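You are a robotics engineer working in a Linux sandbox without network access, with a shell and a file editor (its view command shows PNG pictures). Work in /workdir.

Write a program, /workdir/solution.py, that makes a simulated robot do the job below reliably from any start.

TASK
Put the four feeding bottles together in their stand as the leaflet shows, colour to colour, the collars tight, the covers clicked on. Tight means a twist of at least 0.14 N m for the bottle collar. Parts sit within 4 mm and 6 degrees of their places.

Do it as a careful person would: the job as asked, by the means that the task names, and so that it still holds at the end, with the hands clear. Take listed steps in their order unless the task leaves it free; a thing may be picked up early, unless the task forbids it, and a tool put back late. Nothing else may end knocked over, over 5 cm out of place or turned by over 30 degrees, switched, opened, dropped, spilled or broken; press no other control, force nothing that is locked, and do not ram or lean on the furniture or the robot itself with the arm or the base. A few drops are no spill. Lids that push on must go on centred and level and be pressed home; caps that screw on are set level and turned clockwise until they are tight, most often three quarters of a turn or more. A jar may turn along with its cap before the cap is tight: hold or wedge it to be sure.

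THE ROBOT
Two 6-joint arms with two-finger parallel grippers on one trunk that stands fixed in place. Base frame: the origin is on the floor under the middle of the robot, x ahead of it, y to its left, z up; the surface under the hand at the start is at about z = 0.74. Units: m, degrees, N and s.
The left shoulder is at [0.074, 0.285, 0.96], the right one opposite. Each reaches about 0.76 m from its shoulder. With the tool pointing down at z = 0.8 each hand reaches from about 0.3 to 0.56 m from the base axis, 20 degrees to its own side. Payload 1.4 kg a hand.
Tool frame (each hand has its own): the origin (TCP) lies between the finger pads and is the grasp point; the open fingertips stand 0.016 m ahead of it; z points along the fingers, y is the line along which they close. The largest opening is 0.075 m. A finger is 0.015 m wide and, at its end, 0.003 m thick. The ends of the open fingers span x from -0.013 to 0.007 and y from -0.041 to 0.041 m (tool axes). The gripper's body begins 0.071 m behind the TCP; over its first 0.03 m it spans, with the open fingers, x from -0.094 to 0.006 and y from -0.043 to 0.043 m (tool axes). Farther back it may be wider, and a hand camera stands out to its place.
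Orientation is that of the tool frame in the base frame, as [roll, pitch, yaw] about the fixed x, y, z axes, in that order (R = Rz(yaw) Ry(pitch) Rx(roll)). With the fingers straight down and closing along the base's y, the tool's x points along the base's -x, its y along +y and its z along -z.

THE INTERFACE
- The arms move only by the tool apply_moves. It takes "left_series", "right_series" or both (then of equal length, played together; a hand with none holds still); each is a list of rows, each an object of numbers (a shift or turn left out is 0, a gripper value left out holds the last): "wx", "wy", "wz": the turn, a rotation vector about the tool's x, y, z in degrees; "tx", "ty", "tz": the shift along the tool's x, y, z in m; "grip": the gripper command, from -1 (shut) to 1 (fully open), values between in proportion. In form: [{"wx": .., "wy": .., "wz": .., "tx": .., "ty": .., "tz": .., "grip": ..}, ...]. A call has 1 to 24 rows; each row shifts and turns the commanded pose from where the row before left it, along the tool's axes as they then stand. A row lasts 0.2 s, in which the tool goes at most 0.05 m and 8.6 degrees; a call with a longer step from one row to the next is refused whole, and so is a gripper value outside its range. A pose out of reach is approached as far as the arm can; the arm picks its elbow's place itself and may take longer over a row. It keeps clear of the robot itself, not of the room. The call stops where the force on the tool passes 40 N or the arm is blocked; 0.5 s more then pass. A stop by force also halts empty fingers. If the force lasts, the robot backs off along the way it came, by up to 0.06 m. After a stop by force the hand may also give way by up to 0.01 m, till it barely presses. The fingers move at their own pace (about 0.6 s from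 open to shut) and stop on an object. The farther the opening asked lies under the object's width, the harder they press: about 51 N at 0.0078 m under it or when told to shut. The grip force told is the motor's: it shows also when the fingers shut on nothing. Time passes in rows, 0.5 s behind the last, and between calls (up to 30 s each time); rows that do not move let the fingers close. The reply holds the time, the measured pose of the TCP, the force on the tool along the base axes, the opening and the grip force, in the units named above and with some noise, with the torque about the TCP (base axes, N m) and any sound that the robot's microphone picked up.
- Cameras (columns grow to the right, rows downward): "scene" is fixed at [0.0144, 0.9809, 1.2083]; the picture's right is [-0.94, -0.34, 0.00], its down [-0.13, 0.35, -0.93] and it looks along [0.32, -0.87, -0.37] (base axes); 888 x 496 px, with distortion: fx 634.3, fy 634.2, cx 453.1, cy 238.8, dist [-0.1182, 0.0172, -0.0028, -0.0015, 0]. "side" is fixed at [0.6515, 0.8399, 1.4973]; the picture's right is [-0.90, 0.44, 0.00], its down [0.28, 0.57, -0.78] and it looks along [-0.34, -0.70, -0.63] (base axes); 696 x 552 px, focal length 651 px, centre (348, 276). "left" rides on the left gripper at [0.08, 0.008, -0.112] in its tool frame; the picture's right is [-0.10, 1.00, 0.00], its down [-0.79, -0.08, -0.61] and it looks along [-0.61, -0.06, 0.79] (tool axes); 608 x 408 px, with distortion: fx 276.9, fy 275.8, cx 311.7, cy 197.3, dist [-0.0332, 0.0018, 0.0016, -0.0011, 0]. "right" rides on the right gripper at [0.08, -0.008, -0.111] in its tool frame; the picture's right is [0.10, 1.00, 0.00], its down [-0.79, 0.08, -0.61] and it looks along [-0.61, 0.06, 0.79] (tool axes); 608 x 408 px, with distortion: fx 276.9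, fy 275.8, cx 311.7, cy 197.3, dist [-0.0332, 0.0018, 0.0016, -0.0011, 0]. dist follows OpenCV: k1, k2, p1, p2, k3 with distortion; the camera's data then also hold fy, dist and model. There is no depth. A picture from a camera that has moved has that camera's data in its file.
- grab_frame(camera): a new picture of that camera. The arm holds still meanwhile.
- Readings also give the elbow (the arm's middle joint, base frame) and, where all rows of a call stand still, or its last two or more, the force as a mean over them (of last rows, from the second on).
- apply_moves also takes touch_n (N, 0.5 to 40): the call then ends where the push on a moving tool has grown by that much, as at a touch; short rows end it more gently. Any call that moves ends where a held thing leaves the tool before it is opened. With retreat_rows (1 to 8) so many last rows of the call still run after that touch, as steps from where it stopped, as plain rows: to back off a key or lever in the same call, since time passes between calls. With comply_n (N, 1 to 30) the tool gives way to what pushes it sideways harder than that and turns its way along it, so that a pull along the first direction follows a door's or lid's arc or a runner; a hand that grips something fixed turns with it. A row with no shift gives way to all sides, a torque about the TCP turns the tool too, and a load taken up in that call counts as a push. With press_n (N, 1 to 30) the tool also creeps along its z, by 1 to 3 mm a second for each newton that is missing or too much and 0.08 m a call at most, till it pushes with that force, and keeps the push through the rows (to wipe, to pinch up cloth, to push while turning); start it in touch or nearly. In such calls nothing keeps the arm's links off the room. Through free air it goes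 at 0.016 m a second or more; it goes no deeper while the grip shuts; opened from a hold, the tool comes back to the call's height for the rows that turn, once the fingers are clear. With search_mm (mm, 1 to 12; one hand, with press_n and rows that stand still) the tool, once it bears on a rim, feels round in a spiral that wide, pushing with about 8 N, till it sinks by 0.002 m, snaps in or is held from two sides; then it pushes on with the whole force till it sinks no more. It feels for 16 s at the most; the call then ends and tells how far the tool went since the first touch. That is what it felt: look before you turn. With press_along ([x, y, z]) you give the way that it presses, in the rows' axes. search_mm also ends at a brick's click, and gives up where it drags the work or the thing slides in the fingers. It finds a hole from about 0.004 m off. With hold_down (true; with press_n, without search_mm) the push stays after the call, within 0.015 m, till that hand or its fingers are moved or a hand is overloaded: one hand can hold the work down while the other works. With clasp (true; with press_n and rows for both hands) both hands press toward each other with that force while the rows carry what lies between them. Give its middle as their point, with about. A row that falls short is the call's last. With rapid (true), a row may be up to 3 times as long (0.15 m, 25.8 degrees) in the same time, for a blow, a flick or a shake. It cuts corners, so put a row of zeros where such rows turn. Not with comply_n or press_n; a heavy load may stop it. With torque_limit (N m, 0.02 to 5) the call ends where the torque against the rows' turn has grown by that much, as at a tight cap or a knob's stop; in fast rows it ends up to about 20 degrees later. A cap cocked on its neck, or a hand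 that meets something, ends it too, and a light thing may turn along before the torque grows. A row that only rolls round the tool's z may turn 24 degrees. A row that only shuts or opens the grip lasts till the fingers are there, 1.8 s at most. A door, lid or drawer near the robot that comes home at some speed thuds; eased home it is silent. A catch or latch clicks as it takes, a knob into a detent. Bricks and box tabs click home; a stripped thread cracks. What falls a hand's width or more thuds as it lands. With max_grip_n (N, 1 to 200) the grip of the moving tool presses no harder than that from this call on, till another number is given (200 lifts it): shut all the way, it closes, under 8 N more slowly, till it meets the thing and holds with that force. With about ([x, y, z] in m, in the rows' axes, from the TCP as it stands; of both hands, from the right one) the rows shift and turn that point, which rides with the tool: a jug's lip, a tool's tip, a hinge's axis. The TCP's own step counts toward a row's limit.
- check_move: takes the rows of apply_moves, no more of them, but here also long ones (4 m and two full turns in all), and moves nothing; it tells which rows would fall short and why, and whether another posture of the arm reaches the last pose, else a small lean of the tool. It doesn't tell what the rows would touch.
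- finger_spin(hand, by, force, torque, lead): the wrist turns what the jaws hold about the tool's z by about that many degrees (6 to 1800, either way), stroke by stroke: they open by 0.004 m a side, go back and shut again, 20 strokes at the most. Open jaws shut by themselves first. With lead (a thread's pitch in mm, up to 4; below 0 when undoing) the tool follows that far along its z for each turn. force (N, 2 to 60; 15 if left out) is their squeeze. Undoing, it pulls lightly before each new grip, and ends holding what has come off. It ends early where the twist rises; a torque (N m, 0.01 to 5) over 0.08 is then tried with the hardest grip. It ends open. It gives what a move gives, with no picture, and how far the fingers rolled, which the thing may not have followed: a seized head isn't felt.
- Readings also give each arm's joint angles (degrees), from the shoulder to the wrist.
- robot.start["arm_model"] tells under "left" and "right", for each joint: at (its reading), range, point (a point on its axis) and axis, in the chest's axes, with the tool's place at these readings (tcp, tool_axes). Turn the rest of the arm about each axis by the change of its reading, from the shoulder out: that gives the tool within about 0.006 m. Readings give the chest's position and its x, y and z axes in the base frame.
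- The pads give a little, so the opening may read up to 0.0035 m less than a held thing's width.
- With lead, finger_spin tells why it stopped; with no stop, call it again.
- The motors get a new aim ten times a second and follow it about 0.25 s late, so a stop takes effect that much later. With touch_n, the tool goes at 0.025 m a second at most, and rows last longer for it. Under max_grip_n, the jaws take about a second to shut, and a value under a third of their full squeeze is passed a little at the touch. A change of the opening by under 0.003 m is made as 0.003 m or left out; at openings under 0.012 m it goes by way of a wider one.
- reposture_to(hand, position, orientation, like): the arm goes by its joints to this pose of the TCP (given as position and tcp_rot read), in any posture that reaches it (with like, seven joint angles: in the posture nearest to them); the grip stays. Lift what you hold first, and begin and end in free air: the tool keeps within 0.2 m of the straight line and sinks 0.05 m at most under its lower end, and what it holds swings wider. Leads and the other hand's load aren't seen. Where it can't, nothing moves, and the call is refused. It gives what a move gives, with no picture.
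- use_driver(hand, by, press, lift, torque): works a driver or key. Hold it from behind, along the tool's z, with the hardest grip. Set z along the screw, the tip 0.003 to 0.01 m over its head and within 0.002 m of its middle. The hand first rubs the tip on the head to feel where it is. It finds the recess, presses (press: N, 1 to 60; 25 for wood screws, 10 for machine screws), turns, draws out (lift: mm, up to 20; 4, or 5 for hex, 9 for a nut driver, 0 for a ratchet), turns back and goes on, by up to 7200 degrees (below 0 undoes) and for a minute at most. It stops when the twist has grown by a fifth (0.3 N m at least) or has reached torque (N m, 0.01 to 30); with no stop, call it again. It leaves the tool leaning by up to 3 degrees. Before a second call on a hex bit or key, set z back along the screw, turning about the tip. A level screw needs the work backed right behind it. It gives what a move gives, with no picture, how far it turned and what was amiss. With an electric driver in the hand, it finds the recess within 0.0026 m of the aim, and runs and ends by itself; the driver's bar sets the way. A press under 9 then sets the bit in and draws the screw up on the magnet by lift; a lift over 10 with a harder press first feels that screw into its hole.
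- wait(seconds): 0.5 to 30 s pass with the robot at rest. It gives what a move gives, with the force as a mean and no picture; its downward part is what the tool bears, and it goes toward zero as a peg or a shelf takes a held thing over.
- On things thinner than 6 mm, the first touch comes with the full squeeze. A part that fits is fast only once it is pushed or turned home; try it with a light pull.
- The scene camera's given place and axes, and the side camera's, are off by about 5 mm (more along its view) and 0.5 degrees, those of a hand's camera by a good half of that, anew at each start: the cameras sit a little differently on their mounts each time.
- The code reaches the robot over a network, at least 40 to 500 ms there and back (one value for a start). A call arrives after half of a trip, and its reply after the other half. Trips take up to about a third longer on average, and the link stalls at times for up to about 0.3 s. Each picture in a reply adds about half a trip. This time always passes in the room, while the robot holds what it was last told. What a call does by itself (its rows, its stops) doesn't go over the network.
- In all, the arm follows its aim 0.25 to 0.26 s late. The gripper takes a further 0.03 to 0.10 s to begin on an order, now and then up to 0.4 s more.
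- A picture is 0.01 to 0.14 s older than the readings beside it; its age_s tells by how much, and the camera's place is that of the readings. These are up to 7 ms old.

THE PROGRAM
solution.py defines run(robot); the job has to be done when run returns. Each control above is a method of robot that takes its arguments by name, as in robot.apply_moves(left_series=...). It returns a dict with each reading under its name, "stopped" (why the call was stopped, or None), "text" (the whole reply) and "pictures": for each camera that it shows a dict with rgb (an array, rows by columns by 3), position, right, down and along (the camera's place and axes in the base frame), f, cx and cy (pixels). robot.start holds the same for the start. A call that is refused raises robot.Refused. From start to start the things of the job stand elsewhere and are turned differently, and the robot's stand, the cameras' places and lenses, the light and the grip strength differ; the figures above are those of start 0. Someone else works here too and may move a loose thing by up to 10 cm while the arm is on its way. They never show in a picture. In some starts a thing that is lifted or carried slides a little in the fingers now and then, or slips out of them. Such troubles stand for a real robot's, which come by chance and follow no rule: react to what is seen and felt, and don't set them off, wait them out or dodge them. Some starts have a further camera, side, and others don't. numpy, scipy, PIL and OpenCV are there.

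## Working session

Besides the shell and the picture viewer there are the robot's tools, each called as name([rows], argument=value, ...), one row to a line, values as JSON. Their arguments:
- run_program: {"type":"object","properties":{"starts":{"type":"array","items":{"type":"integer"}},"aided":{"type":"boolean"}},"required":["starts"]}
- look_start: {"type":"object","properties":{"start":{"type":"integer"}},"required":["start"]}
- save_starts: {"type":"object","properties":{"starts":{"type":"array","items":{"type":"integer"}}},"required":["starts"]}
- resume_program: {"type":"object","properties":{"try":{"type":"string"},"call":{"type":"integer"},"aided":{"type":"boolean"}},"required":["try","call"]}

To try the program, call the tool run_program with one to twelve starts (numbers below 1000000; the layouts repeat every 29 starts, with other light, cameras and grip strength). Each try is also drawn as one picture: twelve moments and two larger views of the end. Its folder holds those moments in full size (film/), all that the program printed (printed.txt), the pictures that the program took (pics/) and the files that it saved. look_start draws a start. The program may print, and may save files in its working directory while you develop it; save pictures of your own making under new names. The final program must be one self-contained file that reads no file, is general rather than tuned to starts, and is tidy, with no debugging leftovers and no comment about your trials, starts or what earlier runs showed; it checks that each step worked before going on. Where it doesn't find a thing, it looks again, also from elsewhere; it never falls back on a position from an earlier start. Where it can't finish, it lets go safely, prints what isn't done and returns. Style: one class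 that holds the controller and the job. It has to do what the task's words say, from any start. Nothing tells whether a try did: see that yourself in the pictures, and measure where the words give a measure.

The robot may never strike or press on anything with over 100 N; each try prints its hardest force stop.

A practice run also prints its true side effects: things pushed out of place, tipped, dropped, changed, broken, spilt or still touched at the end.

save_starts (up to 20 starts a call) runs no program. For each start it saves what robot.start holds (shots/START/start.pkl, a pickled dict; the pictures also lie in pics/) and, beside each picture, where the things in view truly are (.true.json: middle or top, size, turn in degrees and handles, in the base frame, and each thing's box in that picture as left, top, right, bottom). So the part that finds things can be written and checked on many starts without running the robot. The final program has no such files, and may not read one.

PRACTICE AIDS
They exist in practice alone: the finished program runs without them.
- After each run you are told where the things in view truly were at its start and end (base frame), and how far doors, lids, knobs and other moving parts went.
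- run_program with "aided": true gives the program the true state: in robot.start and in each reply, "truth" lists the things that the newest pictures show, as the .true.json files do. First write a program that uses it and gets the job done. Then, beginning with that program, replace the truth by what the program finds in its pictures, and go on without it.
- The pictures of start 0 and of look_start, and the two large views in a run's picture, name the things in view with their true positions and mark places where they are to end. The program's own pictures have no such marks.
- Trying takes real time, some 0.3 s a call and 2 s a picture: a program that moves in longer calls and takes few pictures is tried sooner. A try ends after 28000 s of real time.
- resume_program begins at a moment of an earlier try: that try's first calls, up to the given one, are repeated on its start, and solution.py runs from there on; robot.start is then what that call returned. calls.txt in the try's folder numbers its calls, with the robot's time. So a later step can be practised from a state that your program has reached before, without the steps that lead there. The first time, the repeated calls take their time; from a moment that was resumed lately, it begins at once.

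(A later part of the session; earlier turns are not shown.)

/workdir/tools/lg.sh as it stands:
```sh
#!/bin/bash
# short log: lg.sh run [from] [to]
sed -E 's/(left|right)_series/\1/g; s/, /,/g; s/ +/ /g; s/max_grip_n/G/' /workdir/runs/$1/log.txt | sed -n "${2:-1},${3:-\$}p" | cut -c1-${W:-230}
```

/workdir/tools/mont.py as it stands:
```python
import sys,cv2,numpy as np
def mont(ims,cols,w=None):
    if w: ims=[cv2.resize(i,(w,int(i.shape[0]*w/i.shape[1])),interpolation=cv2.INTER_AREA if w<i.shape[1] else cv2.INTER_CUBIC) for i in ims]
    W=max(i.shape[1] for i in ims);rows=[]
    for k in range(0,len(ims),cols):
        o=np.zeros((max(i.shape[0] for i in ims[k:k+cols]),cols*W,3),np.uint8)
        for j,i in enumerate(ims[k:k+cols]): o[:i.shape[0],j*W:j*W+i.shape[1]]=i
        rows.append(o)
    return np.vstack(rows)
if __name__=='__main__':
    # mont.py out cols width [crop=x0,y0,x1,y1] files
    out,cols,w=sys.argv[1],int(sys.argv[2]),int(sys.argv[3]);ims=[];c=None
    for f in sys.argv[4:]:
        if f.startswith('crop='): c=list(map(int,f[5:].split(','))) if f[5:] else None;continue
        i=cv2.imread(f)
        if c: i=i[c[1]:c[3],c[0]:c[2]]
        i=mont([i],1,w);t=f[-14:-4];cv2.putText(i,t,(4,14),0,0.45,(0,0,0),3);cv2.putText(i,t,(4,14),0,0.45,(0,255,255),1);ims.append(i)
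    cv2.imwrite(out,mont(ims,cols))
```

View /workdir/v/a.jpg

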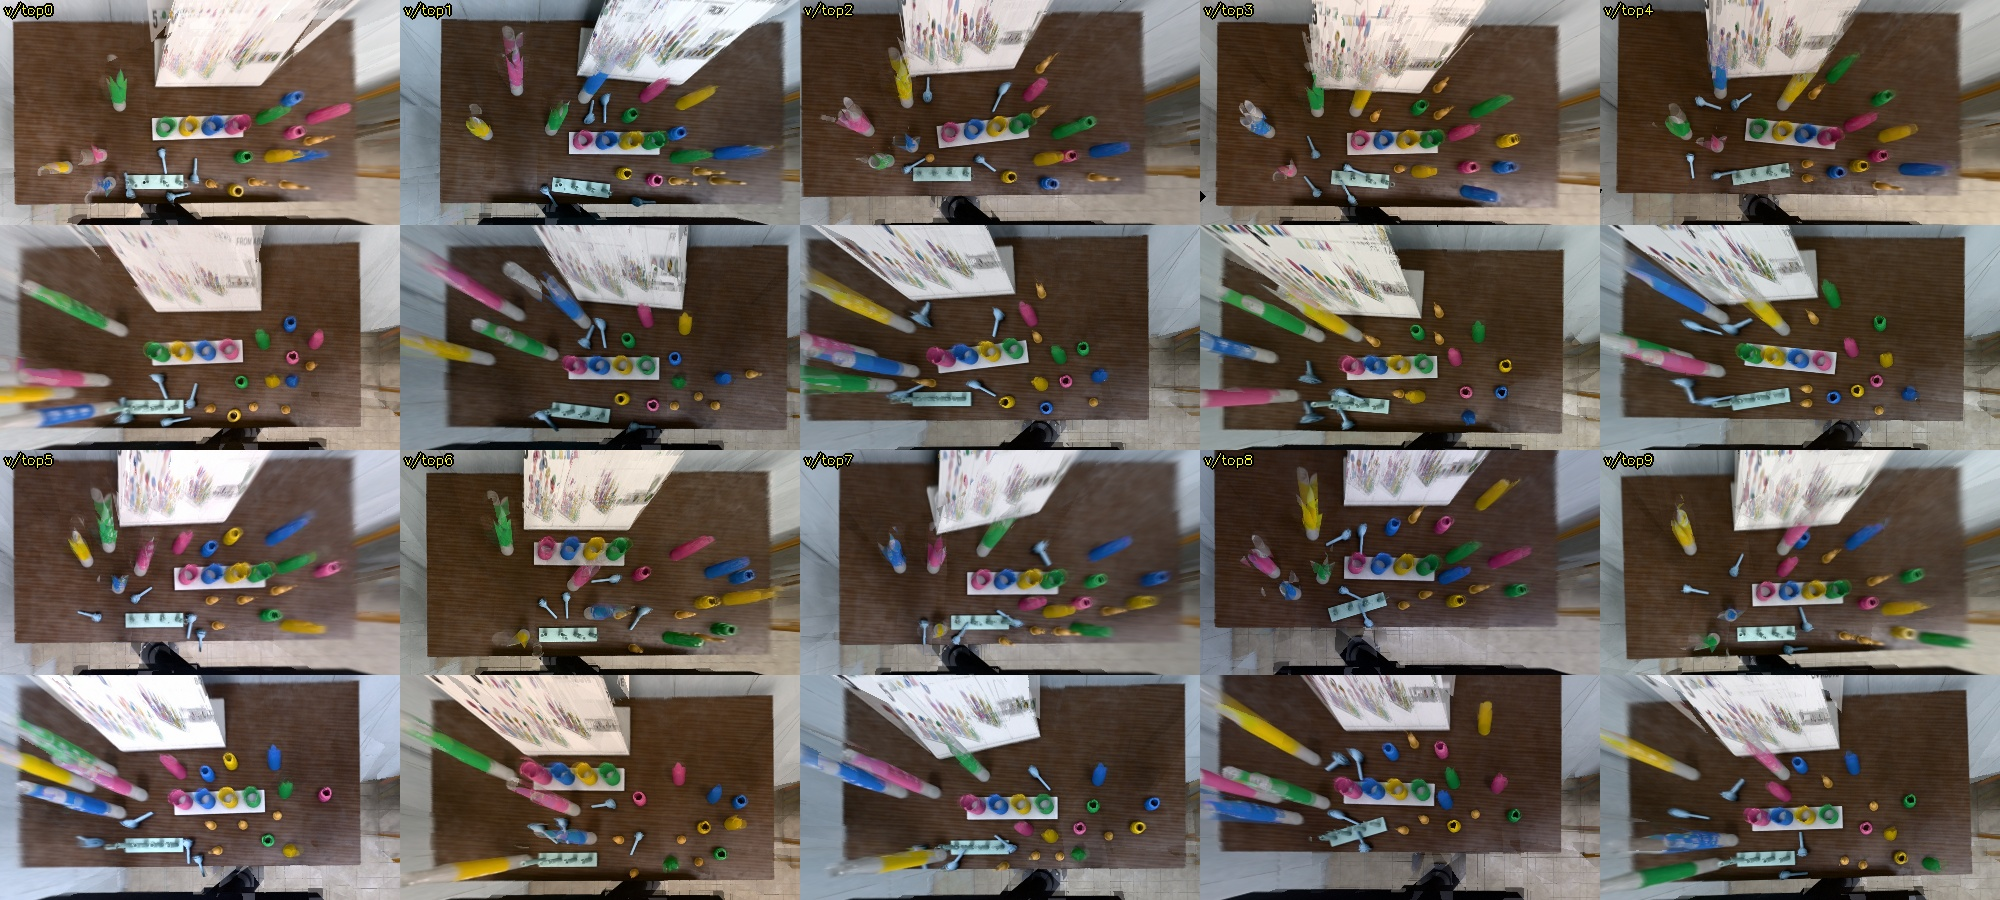

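```bash
cd /workdir; cat > /tmp/t.py <<'EOF'
import sys;sys.path.insert(0,'/workdir/lib')
from dev import *
for s in range(29):
    im=cv2.imread(f'/workdir/shots/{s}/pics/000_left.png')[...,::-1].astype(np.float32);hsv=cv2.cvtColor(cv2.GaussianBlur(im,(0,0),.7),cv2.COLOR_RGB2HSV);H,S,V=cv2.split(hsv)
    m=(H>120)&(H<235)&(S>.07)&(S<.5)&(V>110);m[230:]=0;m[:,560:]=0;m=cv2.erode(m.astype(np.uint8),np.ones((3,3)))
    n,l,st,c=cv2.connectedComponentsWithStats(m);o=[]
    for i in np.argsort(-st[:,4])[1:5]:
        if st[i,4]>60: k=l==i;o.append('%d:h%d-%d s%.2f'%(st[i,4],*np.percentile(H[k],[15,85]),np.median(S[k])))
    w=(S<.22)&(V>np.percentile(V,93))&~((H>130)&(H<200)&(S>.1));c=np.median(im[w],0);t=np.median(im[:200,100:500].reshape(-1,3),0)
    print(s,'white',c/c[1],'table',t/t[1],*o)
EOF
python3 /tmp/t.py
```

```text
0 white [1.   1.   1.01] table [1.33 1.   0.76] 11116:h170-177 s0.13 1011:h206-208 s0.27 836:h206-209 s0.25 204:h205-207 s0.27
1 white [0.97 1.   1.03] table [1.28 1.   0.8 ] 8629:h202-206 s0.17 6734:h185-190 s0.25 1981:h217-229 s0.11 329:h195-209 s0.09
2 white [0.97 1.   1.04] table [1.3  1.   0.82] 6985:h177-181 s0.17 607:h207-209 s0.31 548:h208-209 s0.28 81:h134-138 s0.27
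3 white [1. 1. 1.] table [1.39 1.   0.7 ] 8706:h162-177 s0.14 716:h203-206 s0.28 487:h203-205 s0.29
4 white [1.   1.   0.99] table [1.35 1.   0.74] 10238:h164-169 s0.14
5 white [0.98 1.   1.07] table [1.26 1.   0.93] 6145:h189-192 s0.18 732:h211-214 s0.25 701:h211-214 s0.28 598:h211-213 s0.32
6 white [0.99 1.   0.98] table [1.35 1.   0.69] 10626:h157-163 s0.15 672:h200-203 s0.25 662:h200-202 s0.27 558:h200-203 s0.26
7 white [0.94 1.   1.07] table [1.2  1.   0.88] 7989:h188-207 s0.22 521:h223-230 s0.11 489:h173-214 s0.09 366:h208-209 s0.33
8 white [0.94 1.   1.1 ] table [1.32 1.   0.88] 10278:h194-209 s0.26 1085:h216-226 s0.12 938:h224-229 s0.11 401:h213-227 s0.10
9 white [0.95 1.   1.02] table [1.28 1.   0.78] 7623:h175-178 s0.19 965:h203-205 s0.35 460:h221-225 s0.14 275:h202-204 s0.36
10 white [0.92 1.   1.03] table [1.11 1.   0.85] 8482:h197-212 s0.15 3905:h182-203 s0.28 870:h202-205 s0.42 808:h202-204 s0.44
11 white [0.98 1.   1.03] table [1.31 1.   0.82] 7109:h176-180 s0.16
12 white [0.95 1.   1.02] table [1.31 1.   0.76] 11514:h178-182 s0.19 621:h205-206 s0.31 508:h204-206 s0.35 502:h204-206 s0.33
13 white [1.06 1.   0.99] table [1.37 1.   0.75] 5836:h162-170 s0.14 894:h206-209 s0.28 321:h205-208 s0.28 173:h204-208 s0.32
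14 white [0.99 1.   0.98] table [1.27 1.   0.79] 7535:h162-168 s0.16 1277:h198-202 s0.29 1023:h194-200 s0.21 185:h198-202 s0.28
15 white [0.95 1.   1.05] table [1.24 1.   0.84] 1103:h186-204 s0.24 1058:h178-182 s0.17 898:h220-228 s0.09 709:h222-227 s0.15
16 white [0.92 1.   1.08] table [1.22 1.   0.87] 10950:h190-193 s0.25 3221:h209-227 s0.11 804:h213-219 s0.09 656:h212-218 s0.10
17 white [1. 1. 1.] table [1.18 1.   0.88] 8233:h200-206 s0.15 5545:h179-188 s0.18 529:h204-207 s0.35 462:h189-212 s0.08
18 white [1. 1. 1.] table [1.22 1.   0.84] 6056:h174-180 s0.17 742:h199-205 s0.24 164:h201-206 s0.09 61:h222-227 s0.10
19 white [1. 1. 1.] table [1.29 1.   0.73] 8857:h172-178 s0.19 1167:h201-204 s0.29 1053:h188-193 s0.10 809:h199-205 s0.30
20 white [1.02 1.   1.  ] table [1.29 1.   0.79] 7402:h173-179 s0.16 309:h204-207 s0.30 252:h226-233 s0.11 172:h206-207 s0.30
21 white [0.99 1.   1.02] table [1.19 1.   0.9 ] 6711:h187-206 s0.23 1793:h205-209 s0.15 786:h221-228 s0.11 759:h201-208 s0.27
22 white [1.02 1.   1.  ] table [1.29 1.   0.81] 4013:h165-171 s0.12 767:h207-209 s0.20 726:h204-208 s0.26
23 white [1.02 1.   1.  ] table [1.32 1.   0.75] 5318:h176-182 s0.19 613:h205-207 s0.31 571:h196-204 s0.09 462:h206-207 s0.31
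24 white [1.   1.   1.03] table [1.29 1.   0.86] 8070:h173-180 s0.15 922:h207-210 s0.28 504:h206-208 s0.29 423:h206-209 s0.28
25 white [1. 1. 1.] table [1.36 1.   0.79] 7709:h176-185 s0.15 777:h192-208 s0.26 629:h187-205 s0.18
26 white [1.03 1.   1.  ] table [1.37 1.   0.77] 10528:h179-185 s0.16 1032:h204-209 s0.08 967:h207-209 s0.29 158:h206-207 s0.30
27 white [1.03 1.   0.96] table [1.38 1.   0.65] 5319:h162-183 s0.16 1653:h157-167 s0.16 566:h201-204 s0.27 63:h203-205 s0.26
28 white [1.   1.   1.01] table [1.26 1.   0.81] 10776:h179-184 s0.19 924:h203-207 s0.29 444:h206-208 s0.31 133:h220-226 s0.18
```

```bash
cd /workdir; W=260 tools/lg.sh 022_start0 | head -64; grep -h -o "heard=.*" runs/*/log.txt | sort | uniq -c; grep -h -o "stopped in.*" runs/*/log.txt | sed -E 's/[0-9]+/N/g' | cut -c1-200 | sort | uniq -c
```

```text
 #372 490.9 right=5 [0.4777,0.1375,0.9028] [179.9,40.3,-129.6] F[-0.2,-0.1,0.9] T[-0.01,0.02,-0.01] g48.1/21
 #373 492.0 right=2 [0.4773,0.1375,0.8985] [179.8,40.3,-129.5] F[2.2,2.4,2.8] T[0.05,-0.04,-0.02] g48.1/21
 dev [-0.07 -0.11 0.48 -1.04 -0.2 -0.13] ff [ 0. 1.35 0.92 2.33 0.13 -0.01] miss [-1.83 -1.61 -0.32]
at 3 [ 1.83 1.61 10.32] [-0.73 -0.93 99.99]
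 #374 493.1 right=2 [0.4776,0.1366,0.8962] [179.9,39.5,-129.4] F[-1.2,-1.9,4.5] T[0.07,-0.15,-0.02] g48.1/21
 dev [-0.12 0.78 -1.03 0.37 -0.15 -0.3 ] ff [ 0. 2.71 1.85 4.66 0.26 -0.03] miss [-1.96 -0.4 2.12]
at 6 [1.96 0.4 7.88] [ 0.04 0.24 100. ]
 #375 494.3 right=3 [0.4772,0.1385,0.8982] [179.8,40.3,-129.4] F[-4.8,-5.7,-0.2] T[0.02,-0.08,0.01] g48.1/20
 dev [-0. 0.12 0.12 -0.91 -0.22 -0.16] ff [0. 0. 0. 0. 0. 0.] miss [-1.71 -2.61 -0. ]
at 0 [ 1.71 2.61 10. ] [-0.73 -0.93 99.99]
 #376 495.4 right=1 G=200 [0.4763,0.1368,0.8974] [179.9,39.8,-129.4] F[-0.2,-0.7,-0.6] T[0.01,-0.04,0.0] g66.0/0
released at [487.62 151.4 870.06] [-0.73 -0.93 99.99]
 #377 496.7 right=3 [0.4551,0.112,0.9317] [179.8,39.4,-129.6] F[0.7,2.1,0.0] T[0.0,-0.05,-0.01] g66.0/0
 look 113 #378 right botp83 botb77 boty88 botg67 venp73 colg100 covg55
SHOW cover [485.71 148.19 869.54] [ 8.14 13.92 98.69] match 0.56 sd [ 0.97 1.17 0.58 13.44 17.27 0. ]
SHOW collar [485.44 148.4 859.27] [ 0.53 0.74 100. ] match 1.0 sd [0.65 0.66 0.12 4.77 5.52 0. ]
SHOW bottle [486.24 148.6 748.55] [ -0.15 -0.17 100. ] match 0.68 sd [0.65 0.65 0.07 0.66 0.64 0. ]
 #379 502.4 right=22 [0.2215,-0.5231,1.021] [-179.8,9.7,125.3] F[1.6,-2.2,2.2] T[0.04,0.02,-0.01] g66.0/0
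 #380 506.1 left=1 G=20 [0.2196,0.5189,1.0201] [-179.7,9.9,-125.0] F[0.5,-0.4,-0.1] T[0.03,0.01,0.0] g0.0/39
 #381 510.0 left=15 [0.4751,0.1462,0.9765] [-177.9,8.5,160.3] F[7.6,-2.8,3.5] T[0.05,0.03,0.09] g0.0/39
 look 114 #382 left rinp96 rinb91 riny95 ring72 botg53 colg36 covy100 covg49
SHOW cover [483.49 145.1 871.33] [ 5.99 9.63 99.36] match 0.49 sd [0.64 0.64 0.22 6.5 7.8 0. ]
SHOW collar [485.46 148.29 859.3 ] [ 0.6 0.85 99.99] match 0.36 sd [0.62 0.63 0.12 4.76 5.51 0. ]
 #383 511.9 left=3 [0.4755,0.1428,0.9426] [-177.9,8.2,160.3] F[2.5,-0.3,0.8] T[0.0,0.01,-0.03] g0.0/40
 #384 512.7 left=1 [0.4743,0.142,0.9432] [-177.9,8.2,160.3] F[1.7,0.3,-0.1] T[0.02,-0.02,-0.02] g0.0/39
 #385 513.6 left=1 [0.4737,0.1406,0.9436] [-178.0,8.2,159.8] F[-1.1,1.1,-0.2] T[-0.02,-0.01,0.04] g0.0/39
 #386 514.5 left=1 [0.4732,0.1406,0.9395] [-178.0,8.6,159.9] F[6.3,-2.8,1.3] T[0.01,0.03,-0.04] g0.0/39
CHECKPOINT press 386
 #387 515.6 left=2 [0.4733,0.1411,0.9386] [-178.1,8.5,159.8] F[1.8,-1.2,4.5] T[-0.01,-0.02,0.0] g0.0/40
 dev [-0.03 -0.16 0.39 -0.26 -0.12 0.18] ff [ 0. 0.97 0.59 -0.15 -0.14 0.03] miss [ 0.18 -0.41 0.49]
 #388 516.6 left=2 [0.4732,0.1416,0.9377] [-178.1,8.6,159.9] F[2.4,-0.7,7.8] T[0.02,0.0,0.0] g0.0/40
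 dev [ 0.03 -0.43 1.06 -0.75 -0.13 0.14] ff [ 0. 1.95 1.19 -0.3 -0.28 0.06] miss [ 0.27 -0.91 1.38]
 #389 517.7 left=2 [0.4728,0.1414,0.9373] [-178.2,8.6,159.8] F[0.5,-0.7,9.9] T[0.02,-0.03,-0.02] g0.0/39
 dev [-0.05 -0.54 1.34 -0.92 -0.22 0.16] ff [ 0. 2.92 1.78 -0.45 -0.42 0.08] miss [ 0.65 -0.73 1.76]
 #390 518.8 left=2 [0.4731,0.142,0.9369] [-178.3,8.4,159.9] F[0.9,-1.1,12.1] T[0.02,-0.03,-0.03] g0.0/39
 dev [ 0. -0.26 0.94 -0.61 -0.33 0.11] ff [ 0. 3.89 2.37 -0.6 -0.57 0.11] miss [ 0.39 -1.38 2.18]
 #391 519.9 left=2 [0.473,0.142,0.9366] [-178.2,8.2,159.9] F[-1.8,0.1,13.3] T[0.06,-0.05,0.01] g0.0/40
 dev [ 0.03 -0.02 0.61 -0.32 -0.22 0.14] ff [ 0. 4.54 2.77 -0.7 -0.66 0.13] miss [ 0.55 -1.37 2.52]
 #392 521.2 left=2 [0.4717,0.1425,0.9358] [-178.2,7.9,159.9] F[0.2,-0.1,15.7] T[0.09,-0.01,0.01] g0.0/40
 dev [ 0.04 -0.09 0.93 -0.26 -0.22 0.15] ff [ 0. 5.19 3.16 -0.8 -0.75 0.15] miss [ 1.92 -1.9 3.35]
 #393 522.2 left=2 [0.4731,0.143,0.9352] [-178.5,7.8,159.9] F[0.3,0.0,17.2] T[0.02,-0.02,-0.02] g0.0/40 heard: snap heard=snap
 dev [ 0.05 0.41 0.2 0.07 -0.52 0.16] ff [ 0. 5.84 3.56 -0.9 -0.85 0.17] miss [ 0.51 -2.48 3.94]
 #394 523.3 left=2 [0.4729,0.1431,0.9348] [-178.5,7.9,159.9] F[1.4,-0.5,19.9] T[0.02,0.0,-0.02] g0.0/39
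 dev [ 0.05 0.18 0.68 -0.29 -0.52 0.16] ff [ 0. 6.49 3.95 -1. -0.94 0.19] miss [ 0.69 -2.58 4.32]
 #395 524.4 left=2 [0.4725,0.1435,0.9337] [-178.8,7.8,159.9] F[0.7,-0.5,23.7] T[0.08,0.03,0.01] g0.0/39
 dev [-0.03 0.11 1.05 -0.49 -0.83 0.08] ff [ 0. 7.46 4.55 -1.15 -1.09 0.22] miss [ 1.09 -3.05 5.4 ]
 #396 525.5 left=2 [0.4715,0.1437,0.9324] [-179.0,7.6,159.8] F[-0.4,0.1,25.1] T[0.05,-0.08,-0.03] g0.0/39
 dev [-0.12 0.02 1.52 -0.66 -1.03 0.09] ff [ 0. 8.44 5.14 -1.3 -1.23 0.24] miss [ 2.12 -3.31 6.7 ]
 #397 526.6 left=2 [0.4716,0.1442,0.931] [-179.1,7.1,159.8] F[-0.9,0.0,27.0] T[0.06,-0.08,0.05] g0.0/40
 dev [-0.1 0.65 0.77 -0.05 -1.12 0.11] ff [ 0. 9.41 5.73 -1.45 -1.37 0.27] miss [ 2.12 -3.89 8.16]
 #398 527.6 left=2 [0.4724,0.1429,0.9338] [-179.0,7.6,159.8] F[-0.5,-1.3,22.9] T[0.02,-0.09,-0.01] g0.0/39
 dev [-0.18 0.44 0.47 -0.04 -1.04 0.03] ff [ 0. 7.79 4.75 -1.2 -1.13 0.22] miss [ 1.21 -2.5 5.31]
 #399 528.7 left=2 [0.4728,0.1431,0.9349] [-179.0,7.9,159.7] F[-1.5,-0.4,16.2] T[0.04,-0.04,-0.01] g0.0/39
 dev [-0.14 0.16 0.69 -0.27 -1.02 0.17] ff [ 0. 5.84 3.56 -0.9 -0.85 0.17] miss [ 0.74 -2.67 4.17]
 #400 529.8 left=2 [0.4731,0.1423,0.9358] [-178.8,8.1,159.8] F[-2.9,0.6,9.9] T[0.05,-0.06,-0.01] g0.0/39
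 dev [-0.15 0.09 0.59 -0.31 -0.84 0.07] ff [ 0. 3.89 2.37 -0.6 -0.57 0.11] miss [ 0.41 -1.81 3.27]
 #401 530.9 left=2 [0.4727,0.142,0.9369] [-178.6,8.3,159.9] F[-0.4,0.5,4.6] T[0.01,-0.05,-0.06] g0.0/39
 dev [-0.12 -0.24 0.91 -0.5 -0.65 -0.01] ff [ 0. 1.95 1.19 -0.3 -0.28 0.06] miss [ 0.79 -1.44 2.16]
 #402 532.0 left=2 [0.4718,0.1408,0.9381] [-178.3,8.1,159.9] F[0.3,1.2,-0.7] T[0.02,0.01,0.05] g0.0/39
 dev [-0.19 -0.06 0.34 0.09 -0.36 -0.08] ff [0. 0. 0. 0. 0. 0.] miss [ 1.75 -0.17 1.02]
 #403 533.3 left=3 [0.4733,0.1413,0.9823] [-178.3,8.8,160.0] F[-7.9,3.1,-4.7] T[0.02,-0.06,0.02] g0.0/40
 look 115 #404 left rinp96 rinb88 riny98 ring76 botg54 covy100 covg53
SHOW cover [483.87 146.82 870.56] [ 6.39 6.03 99.61] match 0.54 sd [ 1.02 0.71 1.32 15.59 10.83 1.26]
SHOW collar [485.44 148.42 859.28] [ 0.59 0.85 99.99] match 0.0 sd [0.61 0.62 0.12 4.76 5.51 0. ]
      1 heard=snap
      3 stopped in row N (left hand): the force on the tool changed by as much as was asked; the commanded pose now lies on the row's line, as far along as the tool got
      1 stopped in row N (left hand): the force on the tool changed by as much as was asked; the commanded pose now lies on the row's line, as far along as the tool got left joints allow a turn about the tool
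     17 stopped in row N (left hand): the torque grew by the amount asked; the commanded pose is now the measured one
      1 stopped in row N (right hand): the arm was blocked; the commanded pose is now the measured one stops so far=N
```

```bash
cd /workdir; ls runs/022_start0/d runs/020_start0/d; python3 tools/mont.py v/a.jpg 2 900 crop=300,150,900,550 runs/022_start0/d/11[345].jpg runs/020_start0/d/10[6789].jpg runs/020_start0/d/110.jpg
```

```text
runs/020_start0/d:
102.jpg
102.pkl
103.jpg
103.pkl
104.jpg
104.pkl
105.jpg
105.pkl
106.jpg
106.pkl
107.jpg
107.pkl
108.jpg
108.pkl
109.jpg
109.pkl
110.jpg
110.pkl
111.jpg
111.pkl
112.jpg
112.pkl
113.jpg
113.pkl

runs/022_start0/d:
113.jpg
113.pkl
114.jpg
114.pkl
115.jpg
115.pkl
```

View /workdir/v/a.jpg

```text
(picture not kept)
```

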